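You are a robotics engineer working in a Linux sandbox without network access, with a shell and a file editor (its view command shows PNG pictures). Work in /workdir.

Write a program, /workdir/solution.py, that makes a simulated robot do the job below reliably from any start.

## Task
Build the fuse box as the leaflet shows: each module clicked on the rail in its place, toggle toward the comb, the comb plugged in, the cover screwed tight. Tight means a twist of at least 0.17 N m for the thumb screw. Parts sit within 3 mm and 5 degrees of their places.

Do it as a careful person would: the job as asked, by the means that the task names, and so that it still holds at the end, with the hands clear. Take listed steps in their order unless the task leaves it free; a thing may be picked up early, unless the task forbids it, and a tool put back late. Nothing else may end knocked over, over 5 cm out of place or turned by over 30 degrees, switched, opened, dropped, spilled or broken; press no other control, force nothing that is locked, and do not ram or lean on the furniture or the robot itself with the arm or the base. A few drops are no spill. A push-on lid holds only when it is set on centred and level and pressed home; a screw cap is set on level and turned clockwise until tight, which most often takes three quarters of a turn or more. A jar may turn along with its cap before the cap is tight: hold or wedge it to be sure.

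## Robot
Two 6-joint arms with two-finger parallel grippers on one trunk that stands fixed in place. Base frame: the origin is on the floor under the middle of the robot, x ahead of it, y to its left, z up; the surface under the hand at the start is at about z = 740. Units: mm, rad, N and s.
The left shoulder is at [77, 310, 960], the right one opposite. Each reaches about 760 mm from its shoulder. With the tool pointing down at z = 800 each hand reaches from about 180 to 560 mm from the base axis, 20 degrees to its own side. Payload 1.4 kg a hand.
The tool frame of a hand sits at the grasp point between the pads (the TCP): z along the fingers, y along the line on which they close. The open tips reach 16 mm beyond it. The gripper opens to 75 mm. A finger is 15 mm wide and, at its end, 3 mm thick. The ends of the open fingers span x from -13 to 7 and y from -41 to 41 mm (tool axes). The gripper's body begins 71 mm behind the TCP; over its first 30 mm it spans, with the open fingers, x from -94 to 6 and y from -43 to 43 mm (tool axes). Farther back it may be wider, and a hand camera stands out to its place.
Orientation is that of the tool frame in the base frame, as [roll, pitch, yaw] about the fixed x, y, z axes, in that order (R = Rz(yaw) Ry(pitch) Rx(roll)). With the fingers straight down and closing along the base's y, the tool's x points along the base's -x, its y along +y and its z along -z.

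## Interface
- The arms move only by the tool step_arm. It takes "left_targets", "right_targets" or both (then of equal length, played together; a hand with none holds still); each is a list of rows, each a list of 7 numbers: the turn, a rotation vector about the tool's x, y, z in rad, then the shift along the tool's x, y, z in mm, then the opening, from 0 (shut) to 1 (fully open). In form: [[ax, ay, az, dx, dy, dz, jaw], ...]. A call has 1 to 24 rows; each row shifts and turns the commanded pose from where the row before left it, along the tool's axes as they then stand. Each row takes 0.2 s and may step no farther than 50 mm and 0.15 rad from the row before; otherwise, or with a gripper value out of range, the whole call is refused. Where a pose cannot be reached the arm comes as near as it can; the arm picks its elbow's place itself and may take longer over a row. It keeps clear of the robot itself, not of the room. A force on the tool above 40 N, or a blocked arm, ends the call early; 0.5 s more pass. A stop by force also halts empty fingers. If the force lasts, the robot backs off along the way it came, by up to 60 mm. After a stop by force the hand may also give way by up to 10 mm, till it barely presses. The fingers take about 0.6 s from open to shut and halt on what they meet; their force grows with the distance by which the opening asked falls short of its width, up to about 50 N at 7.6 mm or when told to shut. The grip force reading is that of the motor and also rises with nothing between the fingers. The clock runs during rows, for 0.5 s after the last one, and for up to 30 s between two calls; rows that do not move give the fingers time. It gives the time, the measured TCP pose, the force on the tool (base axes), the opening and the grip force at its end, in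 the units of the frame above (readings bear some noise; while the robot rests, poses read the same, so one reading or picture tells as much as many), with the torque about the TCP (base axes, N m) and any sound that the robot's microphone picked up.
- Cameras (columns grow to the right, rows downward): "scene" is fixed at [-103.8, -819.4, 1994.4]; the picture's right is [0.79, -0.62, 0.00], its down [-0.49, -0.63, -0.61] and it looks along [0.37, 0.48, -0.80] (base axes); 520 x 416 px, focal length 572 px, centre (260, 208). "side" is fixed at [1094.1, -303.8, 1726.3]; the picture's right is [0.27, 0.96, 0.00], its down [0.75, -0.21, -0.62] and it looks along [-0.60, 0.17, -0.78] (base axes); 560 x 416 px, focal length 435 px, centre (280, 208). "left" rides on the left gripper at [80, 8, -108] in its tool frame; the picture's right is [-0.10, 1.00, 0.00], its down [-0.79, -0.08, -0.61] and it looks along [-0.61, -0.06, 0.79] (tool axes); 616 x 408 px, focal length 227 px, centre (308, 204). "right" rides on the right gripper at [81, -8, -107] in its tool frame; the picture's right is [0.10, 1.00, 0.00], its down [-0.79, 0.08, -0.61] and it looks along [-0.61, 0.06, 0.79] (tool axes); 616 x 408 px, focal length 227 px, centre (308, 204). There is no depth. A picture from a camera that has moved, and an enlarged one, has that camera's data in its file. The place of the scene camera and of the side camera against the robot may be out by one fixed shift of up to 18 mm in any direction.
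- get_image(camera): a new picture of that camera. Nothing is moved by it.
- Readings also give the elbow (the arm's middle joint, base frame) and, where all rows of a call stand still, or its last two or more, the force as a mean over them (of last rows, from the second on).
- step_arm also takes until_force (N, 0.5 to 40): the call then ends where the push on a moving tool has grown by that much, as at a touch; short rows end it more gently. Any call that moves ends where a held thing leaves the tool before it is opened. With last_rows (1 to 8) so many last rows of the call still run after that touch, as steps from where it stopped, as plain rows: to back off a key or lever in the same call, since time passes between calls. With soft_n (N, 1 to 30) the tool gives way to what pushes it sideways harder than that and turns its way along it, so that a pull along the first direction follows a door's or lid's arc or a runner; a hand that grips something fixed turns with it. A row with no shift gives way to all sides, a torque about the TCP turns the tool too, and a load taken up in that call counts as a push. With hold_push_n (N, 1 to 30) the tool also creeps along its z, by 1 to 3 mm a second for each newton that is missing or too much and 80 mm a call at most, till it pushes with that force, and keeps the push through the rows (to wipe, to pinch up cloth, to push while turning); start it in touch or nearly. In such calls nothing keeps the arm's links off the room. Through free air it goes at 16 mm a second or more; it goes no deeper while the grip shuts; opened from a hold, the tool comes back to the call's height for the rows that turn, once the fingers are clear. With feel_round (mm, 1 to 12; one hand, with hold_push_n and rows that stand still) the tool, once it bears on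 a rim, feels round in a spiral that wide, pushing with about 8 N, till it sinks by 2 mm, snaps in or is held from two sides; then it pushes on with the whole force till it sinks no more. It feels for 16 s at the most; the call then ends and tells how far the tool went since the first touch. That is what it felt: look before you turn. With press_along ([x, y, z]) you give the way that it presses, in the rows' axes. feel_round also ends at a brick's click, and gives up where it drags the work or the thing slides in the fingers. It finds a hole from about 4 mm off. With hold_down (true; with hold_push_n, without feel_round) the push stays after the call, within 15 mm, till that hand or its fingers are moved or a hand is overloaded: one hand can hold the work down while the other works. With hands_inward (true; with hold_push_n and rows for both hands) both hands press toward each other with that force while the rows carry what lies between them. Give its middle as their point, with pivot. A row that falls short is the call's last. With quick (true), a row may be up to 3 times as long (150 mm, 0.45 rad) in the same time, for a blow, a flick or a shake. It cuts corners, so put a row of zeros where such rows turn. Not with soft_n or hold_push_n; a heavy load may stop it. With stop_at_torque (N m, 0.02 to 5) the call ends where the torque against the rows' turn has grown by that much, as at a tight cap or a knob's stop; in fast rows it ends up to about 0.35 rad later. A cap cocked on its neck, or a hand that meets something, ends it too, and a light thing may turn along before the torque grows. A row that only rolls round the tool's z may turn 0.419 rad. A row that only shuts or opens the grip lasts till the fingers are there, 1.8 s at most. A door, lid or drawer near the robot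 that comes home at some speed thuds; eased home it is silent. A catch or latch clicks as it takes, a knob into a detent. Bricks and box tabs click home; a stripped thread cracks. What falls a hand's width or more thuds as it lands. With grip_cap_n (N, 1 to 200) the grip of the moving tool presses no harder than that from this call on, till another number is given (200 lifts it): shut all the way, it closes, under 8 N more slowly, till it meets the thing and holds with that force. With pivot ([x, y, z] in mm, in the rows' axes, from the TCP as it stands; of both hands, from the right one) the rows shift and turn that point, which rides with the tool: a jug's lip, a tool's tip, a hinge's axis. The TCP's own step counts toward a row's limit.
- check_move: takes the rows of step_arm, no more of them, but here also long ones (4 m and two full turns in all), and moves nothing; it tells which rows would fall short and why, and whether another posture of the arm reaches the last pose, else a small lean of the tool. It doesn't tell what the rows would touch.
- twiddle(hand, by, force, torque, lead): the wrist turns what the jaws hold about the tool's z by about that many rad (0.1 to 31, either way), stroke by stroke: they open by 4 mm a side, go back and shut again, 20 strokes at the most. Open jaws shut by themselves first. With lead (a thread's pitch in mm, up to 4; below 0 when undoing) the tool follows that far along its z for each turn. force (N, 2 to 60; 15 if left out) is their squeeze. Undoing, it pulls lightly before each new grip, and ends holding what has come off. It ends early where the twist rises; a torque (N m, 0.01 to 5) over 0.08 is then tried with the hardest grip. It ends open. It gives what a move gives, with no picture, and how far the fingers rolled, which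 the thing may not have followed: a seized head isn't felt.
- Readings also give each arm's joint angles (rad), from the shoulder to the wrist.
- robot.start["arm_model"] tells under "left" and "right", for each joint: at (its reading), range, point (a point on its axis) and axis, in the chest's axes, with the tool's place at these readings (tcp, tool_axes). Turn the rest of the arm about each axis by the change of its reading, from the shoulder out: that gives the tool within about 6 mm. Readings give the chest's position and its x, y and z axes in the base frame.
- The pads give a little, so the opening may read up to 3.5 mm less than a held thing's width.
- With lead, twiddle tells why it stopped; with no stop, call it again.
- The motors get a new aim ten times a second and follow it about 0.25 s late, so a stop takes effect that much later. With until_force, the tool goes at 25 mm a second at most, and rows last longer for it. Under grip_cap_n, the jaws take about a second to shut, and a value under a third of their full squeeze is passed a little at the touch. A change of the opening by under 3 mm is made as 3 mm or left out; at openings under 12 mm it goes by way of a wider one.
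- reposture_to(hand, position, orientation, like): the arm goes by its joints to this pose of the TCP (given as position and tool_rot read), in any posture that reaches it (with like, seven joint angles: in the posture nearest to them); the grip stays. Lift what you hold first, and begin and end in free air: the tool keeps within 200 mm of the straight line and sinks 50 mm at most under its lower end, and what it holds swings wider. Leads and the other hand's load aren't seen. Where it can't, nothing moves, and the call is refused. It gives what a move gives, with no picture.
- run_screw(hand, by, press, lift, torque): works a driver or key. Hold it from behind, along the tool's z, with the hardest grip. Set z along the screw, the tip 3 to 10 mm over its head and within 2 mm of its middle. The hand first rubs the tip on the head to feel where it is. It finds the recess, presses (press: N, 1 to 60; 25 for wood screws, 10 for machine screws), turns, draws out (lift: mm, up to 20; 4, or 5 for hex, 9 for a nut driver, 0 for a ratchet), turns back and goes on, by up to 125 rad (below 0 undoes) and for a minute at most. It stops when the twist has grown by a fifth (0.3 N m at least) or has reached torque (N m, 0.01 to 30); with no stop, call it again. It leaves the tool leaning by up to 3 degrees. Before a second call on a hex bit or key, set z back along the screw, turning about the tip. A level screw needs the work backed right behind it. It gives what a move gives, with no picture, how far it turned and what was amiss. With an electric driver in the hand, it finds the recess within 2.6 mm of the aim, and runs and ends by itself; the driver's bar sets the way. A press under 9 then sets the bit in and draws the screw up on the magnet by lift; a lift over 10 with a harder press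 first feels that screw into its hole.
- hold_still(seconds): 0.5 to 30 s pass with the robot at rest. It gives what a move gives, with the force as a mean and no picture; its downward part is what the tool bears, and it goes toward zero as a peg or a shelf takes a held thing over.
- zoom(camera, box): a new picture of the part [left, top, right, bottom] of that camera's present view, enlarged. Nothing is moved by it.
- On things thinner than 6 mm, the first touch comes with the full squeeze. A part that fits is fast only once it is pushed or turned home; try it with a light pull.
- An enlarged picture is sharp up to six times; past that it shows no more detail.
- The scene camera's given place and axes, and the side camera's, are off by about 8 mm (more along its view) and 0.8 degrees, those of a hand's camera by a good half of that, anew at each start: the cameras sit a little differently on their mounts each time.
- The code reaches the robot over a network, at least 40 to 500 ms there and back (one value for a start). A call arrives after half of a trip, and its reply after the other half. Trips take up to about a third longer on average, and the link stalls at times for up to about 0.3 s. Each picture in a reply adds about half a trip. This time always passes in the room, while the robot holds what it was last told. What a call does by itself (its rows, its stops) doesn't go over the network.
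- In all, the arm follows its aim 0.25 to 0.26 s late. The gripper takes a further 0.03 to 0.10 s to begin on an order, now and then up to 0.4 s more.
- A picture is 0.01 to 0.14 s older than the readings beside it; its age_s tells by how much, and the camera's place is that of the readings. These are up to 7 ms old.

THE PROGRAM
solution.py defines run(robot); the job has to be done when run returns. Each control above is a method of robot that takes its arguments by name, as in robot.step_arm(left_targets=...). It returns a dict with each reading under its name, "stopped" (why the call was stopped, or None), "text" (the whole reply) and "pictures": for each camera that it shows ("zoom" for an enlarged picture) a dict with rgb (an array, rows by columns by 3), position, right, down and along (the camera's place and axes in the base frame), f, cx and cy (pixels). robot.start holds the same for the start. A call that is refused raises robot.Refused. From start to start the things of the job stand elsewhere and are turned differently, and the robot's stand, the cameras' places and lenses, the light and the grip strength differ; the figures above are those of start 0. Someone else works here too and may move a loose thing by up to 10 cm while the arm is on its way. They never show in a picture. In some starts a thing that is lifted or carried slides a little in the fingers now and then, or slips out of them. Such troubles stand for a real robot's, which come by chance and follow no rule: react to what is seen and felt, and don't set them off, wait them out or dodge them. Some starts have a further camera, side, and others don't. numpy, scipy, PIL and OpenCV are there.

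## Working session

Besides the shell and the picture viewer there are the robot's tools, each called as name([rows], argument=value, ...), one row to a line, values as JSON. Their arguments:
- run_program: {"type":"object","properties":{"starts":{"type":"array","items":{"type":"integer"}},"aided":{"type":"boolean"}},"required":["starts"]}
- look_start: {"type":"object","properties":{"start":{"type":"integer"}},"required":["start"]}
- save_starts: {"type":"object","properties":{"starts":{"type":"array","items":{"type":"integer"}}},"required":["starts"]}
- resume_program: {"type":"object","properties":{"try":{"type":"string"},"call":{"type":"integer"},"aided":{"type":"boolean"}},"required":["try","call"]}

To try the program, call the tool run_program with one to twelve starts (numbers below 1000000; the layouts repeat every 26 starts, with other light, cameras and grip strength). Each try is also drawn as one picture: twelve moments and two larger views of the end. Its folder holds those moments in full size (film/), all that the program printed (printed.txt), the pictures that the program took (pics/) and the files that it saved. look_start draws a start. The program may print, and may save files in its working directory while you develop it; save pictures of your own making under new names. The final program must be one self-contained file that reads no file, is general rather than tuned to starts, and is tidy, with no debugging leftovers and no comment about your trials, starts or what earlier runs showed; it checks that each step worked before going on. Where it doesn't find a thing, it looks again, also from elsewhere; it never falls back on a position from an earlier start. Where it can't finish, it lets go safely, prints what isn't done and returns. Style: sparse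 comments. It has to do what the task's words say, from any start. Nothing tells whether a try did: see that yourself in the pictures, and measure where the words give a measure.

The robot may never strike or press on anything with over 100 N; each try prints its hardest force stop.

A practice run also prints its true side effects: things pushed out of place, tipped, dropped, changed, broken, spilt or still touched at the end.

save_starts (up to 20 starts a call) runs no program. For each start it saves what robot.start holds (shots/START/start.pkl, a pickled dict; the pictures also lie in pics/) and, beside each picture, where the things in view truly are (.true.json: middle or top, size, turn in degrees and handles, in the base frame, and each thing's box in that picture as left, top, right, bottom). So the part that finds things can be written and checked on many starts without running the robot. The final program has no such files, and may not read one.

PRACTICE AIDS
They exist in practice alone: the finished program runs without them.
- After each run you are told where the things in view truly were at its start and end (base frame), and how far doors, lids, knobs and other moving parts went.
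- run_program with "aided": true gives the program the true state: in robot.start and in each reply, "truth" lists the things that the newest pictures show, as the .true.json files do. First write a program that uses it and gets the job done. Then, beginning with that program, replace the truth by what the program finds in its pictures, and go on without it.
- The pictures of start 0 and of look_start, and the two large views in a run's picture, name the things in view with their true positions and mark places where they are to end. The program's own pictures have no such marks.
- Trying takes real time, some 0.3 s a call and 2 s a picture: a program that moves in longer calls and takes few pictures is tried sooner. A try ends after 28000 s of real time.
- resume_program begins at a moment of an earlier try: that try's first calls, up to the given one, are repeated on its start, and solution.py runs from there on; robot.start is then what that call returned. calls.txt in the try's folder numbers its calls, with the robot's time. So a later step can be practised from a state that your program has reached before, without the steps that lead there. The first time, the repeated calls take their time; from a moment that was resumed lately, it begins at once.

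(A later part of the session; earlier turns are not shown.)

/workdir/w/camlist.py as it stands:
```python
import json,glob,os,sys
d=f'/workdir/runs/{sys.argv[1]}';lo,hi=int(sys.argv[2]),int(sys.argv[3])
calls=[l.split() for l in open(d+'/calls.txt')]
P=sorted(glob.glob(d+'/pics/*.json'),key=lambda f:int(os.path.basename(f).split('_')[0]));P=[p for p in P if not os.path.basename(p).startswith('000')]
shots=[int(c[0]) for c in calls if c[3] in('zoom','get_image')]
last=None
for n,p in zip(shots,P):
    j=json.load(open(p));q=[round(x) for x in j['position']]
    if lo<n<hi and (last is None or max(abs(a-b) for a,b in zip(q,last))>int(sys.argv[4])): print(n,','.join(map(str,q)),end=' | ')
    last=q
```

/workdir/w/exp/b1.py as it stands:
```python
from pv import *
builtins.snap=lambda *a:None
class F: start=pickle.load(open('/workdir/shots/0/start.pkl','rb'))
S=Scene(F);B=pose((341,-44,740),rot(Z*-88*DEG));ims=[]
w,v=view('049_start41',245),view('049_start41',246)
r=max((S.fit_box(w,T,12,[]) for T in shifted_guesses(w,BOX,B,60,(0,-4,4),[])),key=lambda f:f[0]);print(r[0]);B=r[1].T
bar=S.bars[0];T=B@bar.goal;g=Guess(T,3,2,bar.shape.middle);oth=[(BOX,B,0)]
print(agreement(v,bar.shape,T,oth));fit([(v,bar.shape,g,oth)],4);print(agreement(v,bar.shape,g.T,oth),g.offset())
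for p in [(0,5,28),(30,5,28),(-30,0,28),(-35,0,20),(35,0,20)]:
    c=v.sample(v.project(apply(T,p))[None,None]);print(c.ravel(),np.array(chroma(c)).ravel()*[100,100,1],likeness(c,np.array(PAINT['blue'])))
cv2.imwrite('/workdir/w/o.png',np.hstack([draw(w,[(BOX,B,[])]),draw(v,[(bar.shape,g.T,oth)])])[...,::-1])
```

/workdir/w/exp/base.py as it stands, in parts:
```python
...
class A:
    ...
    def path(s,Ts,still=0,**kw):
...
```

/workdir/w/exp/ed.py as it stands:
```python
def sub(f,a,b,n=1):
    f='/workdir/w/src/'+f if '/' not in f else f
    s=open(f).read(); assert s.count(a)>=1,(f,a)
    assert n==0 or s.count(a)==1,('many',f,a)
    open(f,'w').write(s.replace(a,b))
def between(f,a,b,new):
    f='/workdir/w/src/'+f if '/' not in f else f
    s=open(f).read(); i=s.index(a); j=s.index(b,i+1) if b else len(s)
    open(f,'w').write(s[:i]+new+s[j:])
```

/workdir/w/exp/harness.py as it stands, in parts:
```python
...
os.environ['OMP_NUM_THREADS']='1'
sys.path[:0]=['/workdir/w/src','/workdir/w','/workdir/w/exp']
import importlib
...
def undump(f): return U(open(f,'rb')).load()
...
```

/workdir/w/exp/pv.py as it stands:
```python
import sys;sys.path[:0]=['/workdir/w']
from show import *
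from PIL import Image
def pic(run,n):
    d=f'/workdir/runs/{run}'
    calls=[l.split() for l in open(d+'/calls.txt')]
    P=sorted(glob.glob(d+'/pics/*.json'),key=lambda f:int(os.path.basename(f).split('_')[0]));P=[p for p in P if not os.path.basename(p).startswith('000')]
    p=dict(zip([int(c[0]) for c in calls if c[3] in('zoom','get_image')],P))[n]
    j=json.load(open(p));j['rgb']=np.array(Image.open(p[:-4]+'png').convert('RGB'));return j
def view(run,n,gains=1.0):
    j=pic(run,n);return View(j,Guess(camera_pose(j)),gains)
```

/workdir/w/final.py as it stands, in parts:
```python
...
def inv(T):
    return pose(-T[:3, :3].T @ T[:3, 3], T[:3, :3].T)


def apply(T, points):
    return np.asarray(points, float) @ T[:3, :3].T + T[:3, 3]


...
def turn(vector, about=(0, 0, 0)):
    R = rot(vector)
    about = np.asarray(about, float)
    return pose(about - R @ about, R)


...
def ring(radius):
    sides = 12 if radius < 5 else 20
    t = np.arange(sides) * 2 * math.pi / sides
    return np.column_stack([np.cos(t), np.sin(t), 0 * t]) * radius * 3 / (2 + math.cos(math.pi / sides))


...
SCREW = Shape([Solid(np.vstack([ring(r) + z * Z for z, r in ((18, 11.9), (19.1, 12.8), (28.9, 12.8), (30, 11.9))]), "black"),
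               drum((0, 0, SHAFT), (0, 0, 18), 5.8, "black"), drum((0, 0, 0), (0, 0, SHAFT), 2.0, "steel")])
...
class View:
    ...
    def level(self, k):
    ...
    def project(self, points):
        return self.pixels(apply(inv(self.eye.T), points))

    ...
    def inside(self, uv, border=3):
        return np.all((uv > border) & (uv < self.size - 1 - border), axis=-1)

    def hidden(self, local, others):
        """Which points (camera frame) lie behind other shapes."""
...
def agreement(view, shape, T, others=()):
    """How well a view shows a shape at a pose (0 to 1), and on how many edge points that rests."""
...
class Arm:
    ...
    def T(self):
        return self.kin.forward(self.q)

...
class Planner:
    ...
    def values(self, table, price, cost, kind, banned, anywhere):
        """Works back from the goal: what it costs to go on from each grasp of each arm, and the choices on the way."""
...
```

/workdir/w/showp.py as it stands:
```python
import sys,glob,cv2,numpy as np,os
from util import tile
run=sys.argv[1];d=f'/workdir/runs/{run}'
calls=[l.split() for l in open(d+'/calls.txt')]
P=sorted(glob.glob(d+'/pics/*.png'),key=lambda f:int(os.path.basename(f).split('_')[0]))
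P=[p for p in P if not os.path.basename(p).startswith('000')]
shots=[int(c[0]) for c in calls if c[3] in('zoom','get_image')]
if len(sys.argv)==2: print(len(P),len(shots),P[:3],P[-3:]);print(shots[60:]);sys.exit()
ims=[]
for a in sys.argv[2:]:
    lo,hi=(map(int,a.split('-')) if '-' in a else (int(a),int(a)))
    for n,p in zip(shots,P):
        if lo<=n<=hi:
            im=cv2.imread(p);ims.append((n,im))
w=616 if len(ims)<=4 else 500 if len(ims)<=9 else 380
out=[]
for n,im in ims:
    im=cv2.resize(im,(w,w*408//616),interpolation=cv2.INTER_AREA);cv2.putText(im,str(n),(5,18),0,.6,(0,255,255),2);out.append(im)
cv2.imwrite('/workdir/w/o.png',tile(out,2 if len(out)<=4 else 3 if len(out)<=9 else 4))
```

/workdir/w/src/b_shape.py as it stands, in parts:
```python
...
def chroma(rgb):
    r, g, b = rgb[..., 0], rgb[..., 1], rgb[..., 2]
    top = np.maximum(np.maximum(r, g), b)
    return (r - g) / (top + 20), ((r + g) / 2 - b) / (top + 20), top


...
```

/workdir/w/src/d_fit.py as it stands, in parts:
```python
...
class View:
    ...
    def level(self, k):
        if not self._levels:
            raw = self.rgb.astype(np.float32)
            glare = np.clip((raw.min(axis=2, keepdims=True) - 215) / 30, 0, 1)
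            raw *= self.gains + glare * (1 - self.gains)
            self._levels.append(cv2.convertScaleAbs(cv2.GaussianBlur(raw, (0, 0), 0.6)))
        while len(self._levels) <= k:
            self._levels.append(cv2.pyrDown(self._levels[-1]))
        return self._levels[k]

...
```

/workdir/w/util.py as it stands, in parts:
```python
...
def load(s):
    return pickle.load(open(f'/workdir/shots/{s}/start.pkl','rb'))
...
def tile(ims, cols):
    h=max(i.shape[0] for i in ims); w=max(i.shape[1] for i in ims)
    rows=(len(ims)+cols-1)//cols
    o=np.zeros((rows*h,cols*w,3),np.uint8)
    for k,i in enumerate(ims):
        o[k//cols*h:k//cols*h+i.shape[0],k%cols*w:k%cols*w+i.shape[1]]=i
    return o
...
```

View /workdir/w/o.png

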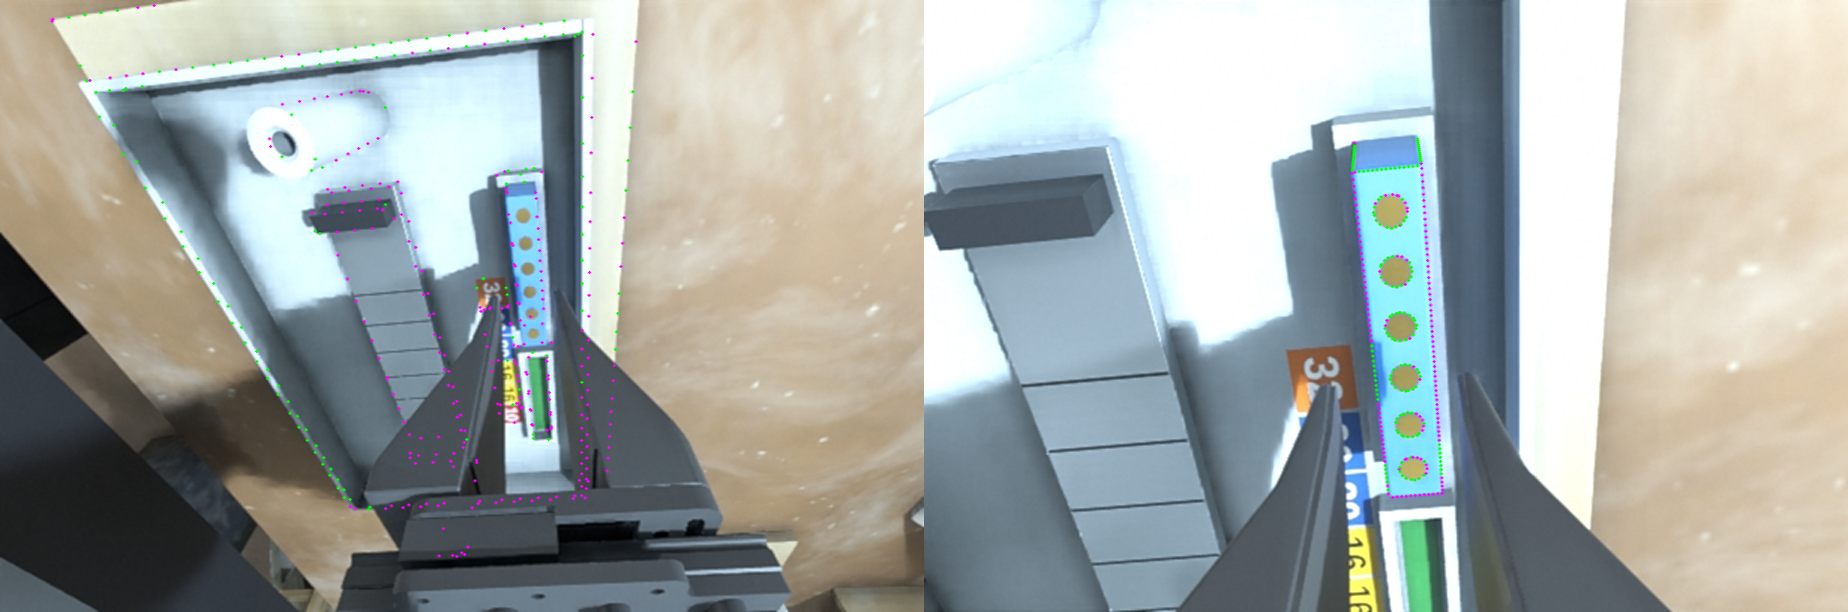

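```bash
cd /workdir/w; cp -r src src_bak7; cat > /tmp/e.py <<'E'
import sys;sys.path[:0]=['/workdir/w/exp']
from ed import *
sub('b_shape.py','''    top = np.maximum(np.maximum(r, g), b)
    return''','''    b = np.where((b > 245) & (r < 185), np.maximum(b, 1.45 * g), b)  # an overexposed blue turns cyan
    top = np.maximum(np.maximum(r, g), b)
    return''')
sub('d_fit.py','''glare = np.clip((raw.min(axis=2, keepdims=True) - 215) / 30, 0, 1)''','''glare = np.clip(np.maximum((raw.min(axis=2, keepdims=True) - 215) / 30, (raw - 232) / 18), 0, 1)''')
E
python3 /tmp/e.py; cd exp; python3 b1.py; cd ..; python3 showp.py 049_start40 | tail -1 | tr ',' '\n' | tail -120 | tr '\n' ' '; cat ../runs/049_start40/printed.txt | tail -20
```

```text
0.2915163465622417
(0.3673016567975169, 291)
(0.5188096052460911, 282) [ 0.3  0.1 -0.4  0.   0.  -0. ]
[144. 240. 253.] [-26.1 -42.4 348. ] [[0.9]]
[131. 228. 254.] [-27.7 -43.1 330.6] [[0.8]]
[185. 176. 119.] [  4.4  30.  185. ] [[0.]]
[117. 171. 239.] [-20.8 -36.7 239. ] [[1.]]
[191. 180. 112.] [  5.2  34.8 191. ] [[0.]]
 1425  1426  1428  1429  1430  1431  1432  1433  1435  1436  1437  1438  1439  1440  1443  1444  1445  1446  1447  1448  1451  1453  1468  1473  1477  1479  1493  1498  1500  1501  1502  1503  1504  1505  1507  1508  1509  1510  1511  1512  1515  1516  1517  1518  1519  1520  1524  1526  1540  1545  1549  1552  1554  1568  1573  1575  1576  1577  1578  1579  1580  1582  1583  1584  1585  1586  1587  1590  1591  1592  1593  1594  1595  1599  1601  1617  1622  1624  1625  1626  1627  1628  1629  1631  1632  1633  1634  1635  1636  1639  1640  1641  1642  1643  1644  1648  1651  1653  1670  1675  1677  1678  1679  1680  1681  1682  1684  1685  1686  1687  1688  1689  1692  1693  1694  1695  1696  1697  1701  1703] Trying again: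 the blue breaker slipped in the fingers.
Trying again: the thumb screw was not found.
Trying again: the fingers missed the thumb screw.
Trying again: the fingers missed the thumb screw.
Trying again: the fingers missed the thumb screw.
Trying again: the fingers missed the thumb screw.
Trying again: the fingers missed the thumb screw.
Trying again: the fingers missed the thumb screw.
Trying again: the fingers missed the thumb screw.
Not done: thumb screw, thumb screw.
```

```bash
cd /workdir/w; python3 showp.py 049_start40 1451 1453 1468 1473 1477 1479 1493 1498 1524
```

```text
(no output)
```

View /workdir/w/o.png

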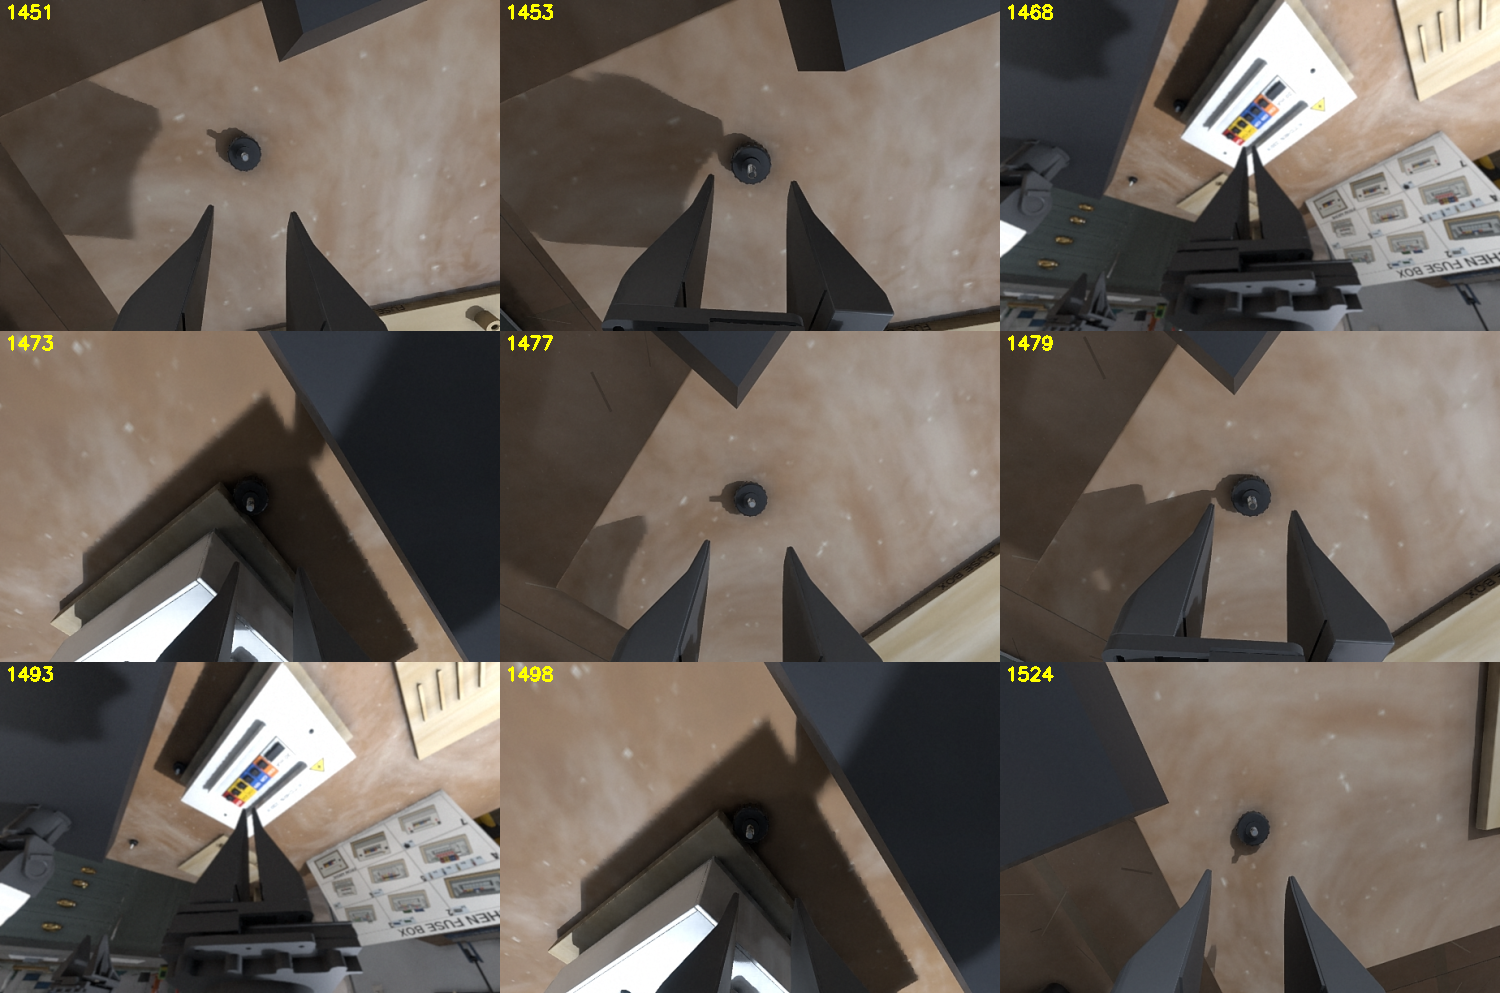

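```bash
cd /workdir; ls shots/14 shots/14/pics 2>/dev/null; python3 - <<'E'
import json,glob
for s in range(26):
    d={}
    for f in glob.glob(f'/workdir/shots/{s}/**/*.true.json',recursive=True):
        j=json.load(open(f))
        L=j if isinstance(j,list) else j.get('things',j)
        for t in (L if isinstance(L,list) else L.values()):
            n=t.get('name','')
            if 'screw' in n or 'box' in n or 'comb' in n: d[n]=[t.get('middle') or t.get('top'),t.get('size')]
    print(s,{k:(v[0] if 'screw' not in k else v) for k,v in d.items()})
E
ls runs/049_start40; python3 w/camlist.py 2>&1 | head -3
```

```text
shots/14:
pics
start.pkl

shots/14/pics:
000_left.json
000_left.png
000_left.true.json
000_right.json
000_right.png
000_right.true.json
000_scene.json
000_scene.png
000_scene.true.json
000_side.json
000_side.png
000_side.true.json
0 {'fuse box': None, 'busbar comb': None, 'fuse box cover': None, 'thumb screw': [None, [25.0, 25.0, 30.0]]}
1 {'fuse box': None, 'busbar comb': None, 'fuse box cover': None, 'thumb screw': [None, [25.0, 25.0, 30.0]]}
2 {'fuse box': None, 'busbar comb': None, 'fuse box cover': None, 'thumb screw': [None, [25.0, 25.0, 30.0]]}
3 {'fuse box': None, 'busbar comb': None, 'fuse box cover': None, 'thumb screw': [None, [25.0, 25.0, 30.0]]}
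4 {'fuse box': None, 'busbar comb': None, 'fuse box cover': None, 'thumb screw': [None, [25.0, 25.0, 30.0]]}
5 {'fuse box': None, 'busbar comb': None, 'fuse box cover': None, 'thumb screw': [None, [25.0, 25.0, 30.0]]}
6 {'fuse box': None, 'busbar comb': None, 'fuse box cover': None, 'thumb screw': [None, [25.0, 25.0, 30.0]]}
7 {'fuse box': None, 'busbar comb': None, 'fuse box cover': None, 'thumb screw': [None, [25.0, 25.0, 30.0]]}
8 {'fuse box': None, 'busbar comb': None, 'fuse box cover': None, 'thumb screw': [None, [25.0, 25.0, 30.0]]}
9 {'fuse box': None, 'busbar comb': None, 'fuse box cover': None, 'thumb screw': [None, [25.0, 25.0, 30.0]]}
10 {'fuse box': None, 'busbar comb': None, 'fuse box cover': None, 'thumb screw': [None, [25.0, 25.0, 30.0]]}
11 {'fuse box': None, 'busbar comb': None, 'fuse box cover': None, 'thumb screw': [None, [25.0, 25.0, 30.0]]}
12 {'fuse box': None, 'busbar comb': None, 'fuse box cover': None, 'thumb screw': [None, [25.0, 25.0, 30.0]]}
13 {'fuse box': None, 'busbar comb': None, 'fuse box cover': None, 'thumb screw': [None, [25.0, 25.0, 30.0]]}
14 {'fuse box': None, 'busbar comb': None, 'fuse box cover': None, 'thumb screw': [None, [25.0, 25.0, 30.0]]}
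15 {'fuse box': None, 'busbar comb': None, 'fuse box cover': None, 'thumb screw': [None, [25.0, 25.0, 30.0]]}
16 {'fuse box': None, 'busbar comb': None, 'fuse box cover': None, 'thumb screw': [None, [25.0, 25.0, 30.0]]}
17 {'fuse box': None, 'busbar comb': None, 'fuse box cover': None, 'thumb screw': [None, [25.0, 25.0, 30.0]]}
18 {'fuse box': None, 'busbar comb': None, 'fuse box cover': None, 'thumb screw': [None, [25.0, 25.0, 30.0]]}
19 {'fuse box': None, 'busbar comb': None, 'fuse box cover': None, 'thumb screw': [None, [25.0, 25.0, 30.0]]}
20 {'fuse box': None, 'busbar comb': None, 'fuse box cover': None, 'thumb screw': [None, [25.0, 25.0, 30.0]]}
21 {'fuse box': None, 'busbar comb': None, 'fuse box cover': None, 'thumb screw': [None, [25.0, 25.0, 30.0]]}
22 {'fuse box': None, 'busbar comb': None, 'fuse box cover': None, 'thumb screw': [None, [25.0, 25.0, 30.0]]}
23 {'fuse box': None, 'busbar comb': None, 'fuse box cover': None, 'thumb screw': [None, [25.0, 25.0, 30.0]]}
24 {'fuse box': None, 'busbar comb': None, 'fuse box cover': None, 'thumb screw': [None, [25.0, 25.0, 30.0]]}
25 {'fuse box': None, 'busbar comb': None, 'fuse box cover': None, 'thumb screw': [None, [25.0, 25.0, 30.0]]}
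calls.txt
film
film.png
pics
printed.txt
solution.py
Traceback (most recent call last):
  File "/workdir/w/camlist.py", line 2, in <module>
    d=f'/workdir/runs/{sys.argv[1]}';lo,hi=int(sys.argv[2]),int(sys.argv[3])
```

View /workdir/runs/049_start40/film.png

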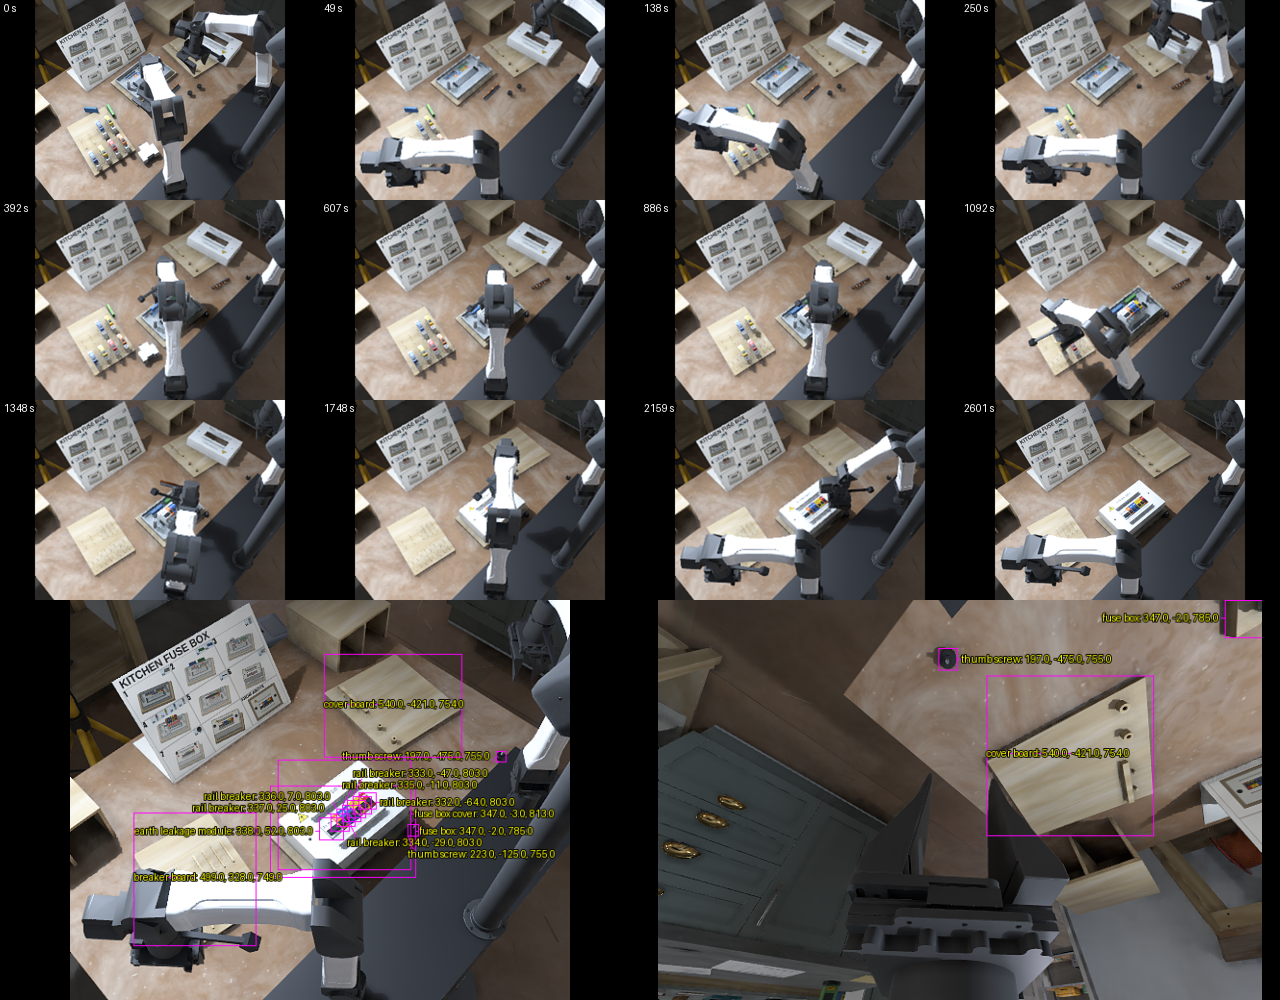

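```bash
cd /workdir; python3 -c "
import json;j=json.load(open('shots/14/pics/000_scene.true.json'));print([t for t in (j if isinstance(j,list) else j['things']) if 'screw' in str(t)])"; cd w; python3 camlist.py 049_start40 95 420 15 | head -70
```

```text
[{'name': 'thumb screw', 'centre': [356.0, -226.0, 755.0], 'size': [25.0, 25.0, 30.0], 'yaw': 13.0, 'tilt': 0, 'foot_top_z': [740.0, 770.0], 'box': [204, 196, 214, 207]}, {'name': 'thumb screw', 'centre': [363.0, -158.0, 755.0], 'size': [25.0, 25.0, 30.0], 'yaw': -141.0, 'tilt': 0, 'foot_top_z': [740.0, 770.0], 'box': [229, 198, 239, 210]}]
102 457,-189,923 | 106 300,-258,906 | 120 285,-165,960 | 122 285,-166,914 | 129 286,-167,944 | 133 171,-482,912 | 147 184,-407,1067 | 154 294,-388,1053 | 162 533,-215,914 | 177 258,-134,952 | 183 495,155,897 | 185 504,176,858 | 195 524,184,888 | 200 169,567,818 | 212 148,592,821 | 217 331,383,953 | 219 330,380,906 | 228 330,383,940 | 233 415,111,939 | 241 420,110,909 | 261 416,113,932 | 265 461,245,932 | 267 472,234,883 | 278 479,236,906 | 281 413,43,917 | 289 415,45,883 | 304 417,56,922 | 309 331,210,966 | 311 319,229,918 | 321 309,230,946 | 325 156,547,828 | 339 121,563,825 | 344 349,435,997 | 346 352,435,952 | 353 350,433,984 | 358 350,120,992 | 365 354,121,962 | 379 351,122,946 | 406 350,123,980 | 410 418,346,1007 | 412 418,349,957 | 419 418,348,992 | 
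```

```bash
cd /workdir/w; python3 showp.py 049_start40 100-131 133-135 147-160 177
```

```text
(no output)
```

View /workdir/w/o.png

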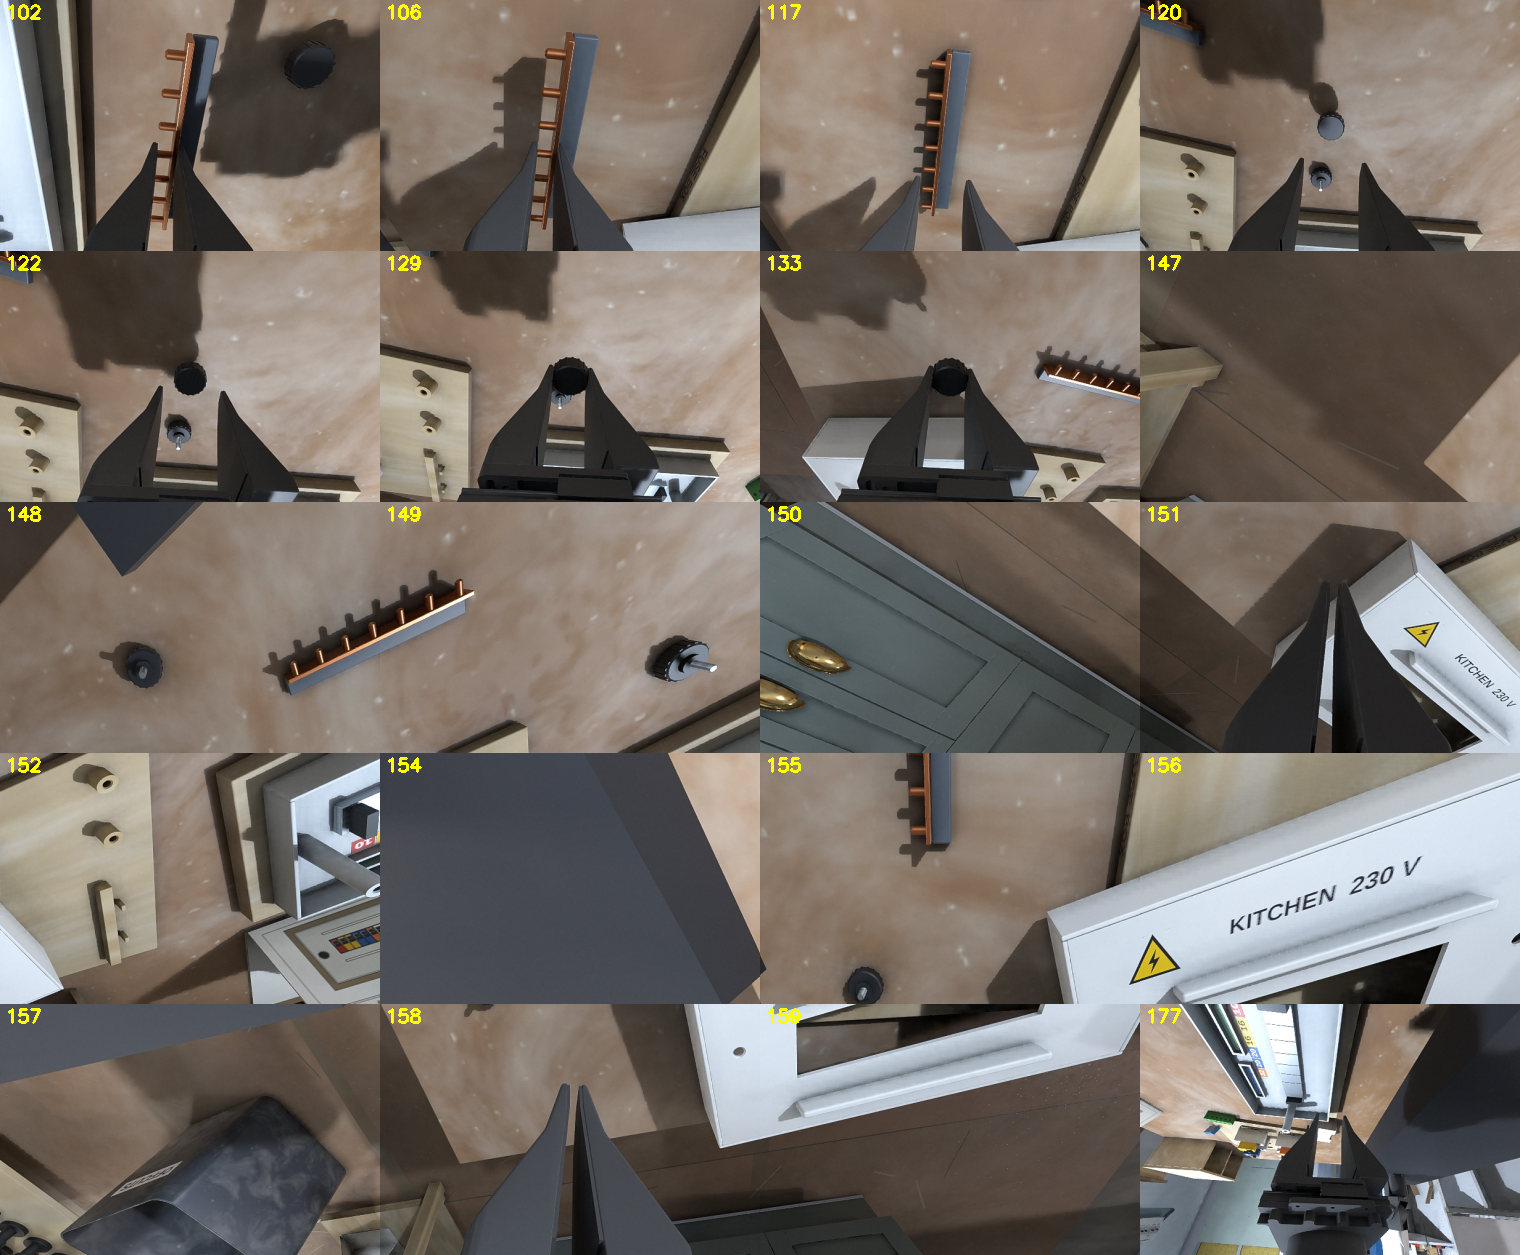

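```bash
cd /workdir/w; cat show.py | head -30; cat > exp/s1.py <<'E'
from pv import *
def speck(view,T):
    face=apply(T,np.vstack([ring(r) for r in (1.5,3,4.5,6,7.5)])+SCREW.high[2]*Z)
    scale=view.scale(face[0]);uv=view.project(face)
    if not view.inside(uv,12*scale).all() or view.hidden(apply(inv(view.eye.T),face),[]).any(): return -1
    c=uv.mean(axis=0);r=int(14*scale);k=2*int(3.5*scale)+1
    im=cv2.getRectSubPix(view.level(0),(2*r+1,2*r+1),tuple(c)).min(axis=2)
    th=cv2.morphologyEx(im,cv2.MORPH_TOPHAT,cv2.getStructuringElement(cv2.MORPH_ELLIPSE,(k,k)))
    x,y=np.round(uv-c+r).astype(int).T
    return np.sort(th[y,x])[-3]/(np.median(im[y,x])+20.)
out=[]
for f in sorted(glob.glob('/workdir/runs/04[0-8]*/v/*track_thumb_screw.pkl')+glob.glob('/workdir/runs/04[0-8]*/v/*find_thumb_screw.pkl')):
    try: v,items,name=undump(f)
    except Exception as e: continue
    if not items: continue
    v.rgb=cv2.imdecode(v.rgb,1);T=items[0][1]
    if abs(T[2,2])<.8: continue
    U=T if T[2,2]>0 else T@turn(X*math.pi,(0,0,24))
    s=speck(v,U);out.append((T[2,2]>0,s,f[14:],agreement(v,SCREW,T)[0],v.scale(T[:3,3])))
for up in (True,False):
    a=sorted(o for o in out if o[0]==up and o[1]>=0);print(up,len(a),np.round([o[1] for o in a],2).tolist())
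    for o in (a[-6:] if up else a[:6]): print(o)
E
cd exp; python3 s1.py
```

```text
import sys;sys.path[:0]=['/workdir/w/exp']
from harness import *
from util import tile
def loadv(f):
    v,items,name=undump(f);v.rgb=cv2.imdecode(v.rgb,1);return v,items,name
if __name__=='__main__':
    run=glob.glob(f'/workdir/runs/{sys.argv[1]}*')[0];ims=[]
    for n in sys.argv[2:]:
        L=[loadv(f) for f in sorted(glob.glob(f'{run}/v/{int(n):04d}_*'))]
        im=draw(L[0][0],[(s,L[0][0].eye.T@inv(v.eye.T)@T,o) for v,it,_ in L for s,T,o in it],f'{n} '+','.join(x[2] for x in L))
        ims.append(im if len(sys.argv)<4 else cv2.resize(im,(770,510) if len(sys.argv)<7 else (560,371),interpolation=cv2.INTER_AREA))
    cv2.imwrite('/workdir/w/o.png',tile(ims,min(len(ims),2 if len(ims)<5 else 3))[...,::-1])
True 230 [0.01, 0.01, 0.01, 0.02, 0.02, 0.02, 0.02, 0.02, 0.02, 0.02, 0.02, 0.02, 0.02, 0.02, 0.02, 0.02, 0.03, 0.03, 0.03, 0.03, 0.03, 0.03, 0.03, 0.03, 0.03, 0.03, 0.03, 0.03, 0.03, 0.03, 0.03, 0.03, 0.03, 0.03, 0.03, 0.03, 0.03, 0.03, 0.03, 0.03, 0.03, 0.03, 0.03, 0.03, 0.03, 0.03, 0.03, 0.03, 0.03, 0.03, 0.03, 0.03, 0.03, 0.03, 0.03, 0.03, 0.03, 0.03, 0.03, 0.03, 0.03, 0.03, 0.04, 0.04, 0.04, 0.04, 0.04, 0.04, 0.04, 0.04, 0.04, 0.04, 0.04, 0.04, 0.04, 0.04, 0.04, 0.04, 0.04, 0.04, 0.04, 0.04, 0.04, 0.04, 0.04, 0.04, 0.04, 0.04, 0.04, 0.04, 0.04, 0.04, 0.04, 0.04, 0.04, 0.04, 0.04, 0.04, 0.04, 0.04, 0.04, 0.04, 0.05, 0.05, 0.05, 0.05, 0.05, 0.05, 0.05, 0.05, 0.05, 0.05, 0.05, 0.05, 0.05, 0.05, 0.05, 0.05, 0.05, 0.05, 0.05, 0.05, 0.06, 0.06, 0.06, 0.06, 0.06, 0.06, 0.06, 0.06, 0.06, 0.06, 0.06, 0.06, 0.06, 0.06, 0.06, 0.07, 0.07, 0.07, 0.07, 0.07, 0.07, 0.07, 0.07, 0.07, 0.07, 0.07, 0.08, 0.08, 0.08, 0.08, 0.08, 0.08, 0.09, 0.09, 0.09, 0.09, 0.09, 0.09, 0.09, 0.09, 0.09, 0.09, 0.1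, 0.1, 0.1, 0.1, 0.1, 0.1, 0.1, 0.1, 0.1, 0.11, 0.11, 0.11, 0.11, 0.11, 0.12, 0.12, 0.12, 0.13, 0.13, 0.14, 0.14, 0.15, 0.16, 0.16, 0.17, 0.17, 0.17, 0.18, 0.21, 0.22, 0.23, 0.25, 0.26, 0.27, 0.28, 0.29, 0.29, 0.29, 0.33, 0.36, 0.38, 0.42, 0.43, 0.51, 0.53, 0.53, 0.58, 0.59, 0.68, 0.69, 0.71, 0.78, 0.87, 0.91, 0.93, 1.15, 1.16, 1.22, 1.26, 1.26, 1.29, 1.31, 1.7, 1.76, 2.22, 2.28]
(np.True_, np.float64(1.2949640287769784), '047_start27/v/0200_track_thumb_screw.pkl', 0.022815006560446223, np.float64(1.8665108508873534))
(np.True_, np.float64(1.3055555555555556), '042_start13/v/0982_find_thumb_screw.pkl', 0.0645446657547748, np.float64(2.0639252619374524))
(np.True_, np.float64(1.7028571428571428), '042_start13/v/2241_track_thumb_screw.pkl', 0.6622948200224679, np.float64(1.7587906201242973))
(np.True_, np.float64(1.7575757575757576), '042_start13/v/2220_find_thumb_screw.pkl', 0.5341962143478413, np.float64(2.028265635341217))
(np.True_, np.float64(2.2222222222222223), '042_start13/v/0995_track_thumb_screw.pkl', 0.4794073556476103, np.float64(1.9950366948776357))
(np.True_, np.float64(2.28125), '042_start13/v/2235_find_thumb_screw.pkl', 0.09007292076289784, np.float64(2.03691430924692))
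False 25 [0.21, 0.24, 0.25, 0.33, 0.36, 0.38, 0.75, 0.78, 0.83, 1.06, 1.09, 1.1, 1.14, 1.22, 1.23, 1.24, 1.25, 1.32, 1.39, 1.41, 1.51, 1.73, 1.95, 2.13, 2.53]
(np.False_, np.float64(0.20689655172413793), '042_start13/v/0934_track_thumb_screw.pkl', 0.5590808919236276, np.float64(1.8750487458300233))
(np.False_, np.float64(0.24347826086956523), '042_start13/v/0936_track_thumb_screw.pkl', 0.5372135047301747, np.float64(2.3071190337772665))
(np.False_, np.float64(0.24778761061946902), '044_start13/v/0972_track_thumb_screw.pkl', 0.5479376255573395, np.float64(2.349133356085597))
(np.False_, np.float64(0.3333333333333333), '044_start13/v/0948_track_thumb_screw.pkl', 0.511796536720378, np.float64(2.302379576155242))
(np.False_, np.float64(0.358974358974359), '044_start13/v/0970_track_thumb_screw.pkl', 0.5794134194068667, np.float64(1.8062306457808845))
(np.False_, np.float64(0.3835616438356164), '042_start6/v/1165_track_thumb_screw.pkl', 0.5307711954950128, np.float64(2.197871807666107))
```

```bash
cd /workdir/w; cat >> exp/s1.py <<'E'
ims=[]
for o in sorted(o for o in out if o[0] and o[1]>=0.14)+sorted(o for o in out if not o[0] and 0<o[1]<.5):
    v,items,name=undump('/workdir/runs/'+o[2]);v.rgb=cv2.imdecode(v.rgb,1);T=items[0][1]
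    c=v.project(apply(T,(0,0,24)));r=int(25*o[4]);im=cv2.resize(cv2.getRectSubPix(v.rgb,(2*r,2*r),tuple(c)),(140,140))
    cv2.putText(im,f'{"U" if o[0] else "D"}{o[1]:.2f} {o[3]:.2f}',(2,14),0,.5,(255,255,0),1);cv2.putText(im,o[2][:3]+o[2][9:].split('/')[0]+o[2].split('/')[2][:6],(2,134),0,.45,(255,255,0),1);ims.append(im)
cv2.imwrite('/workdir/w/o.png',tile(ims,10)[...,::-1])
E
cd exp; python3 s1.py >/dev/null
```

```text
(no output)
```

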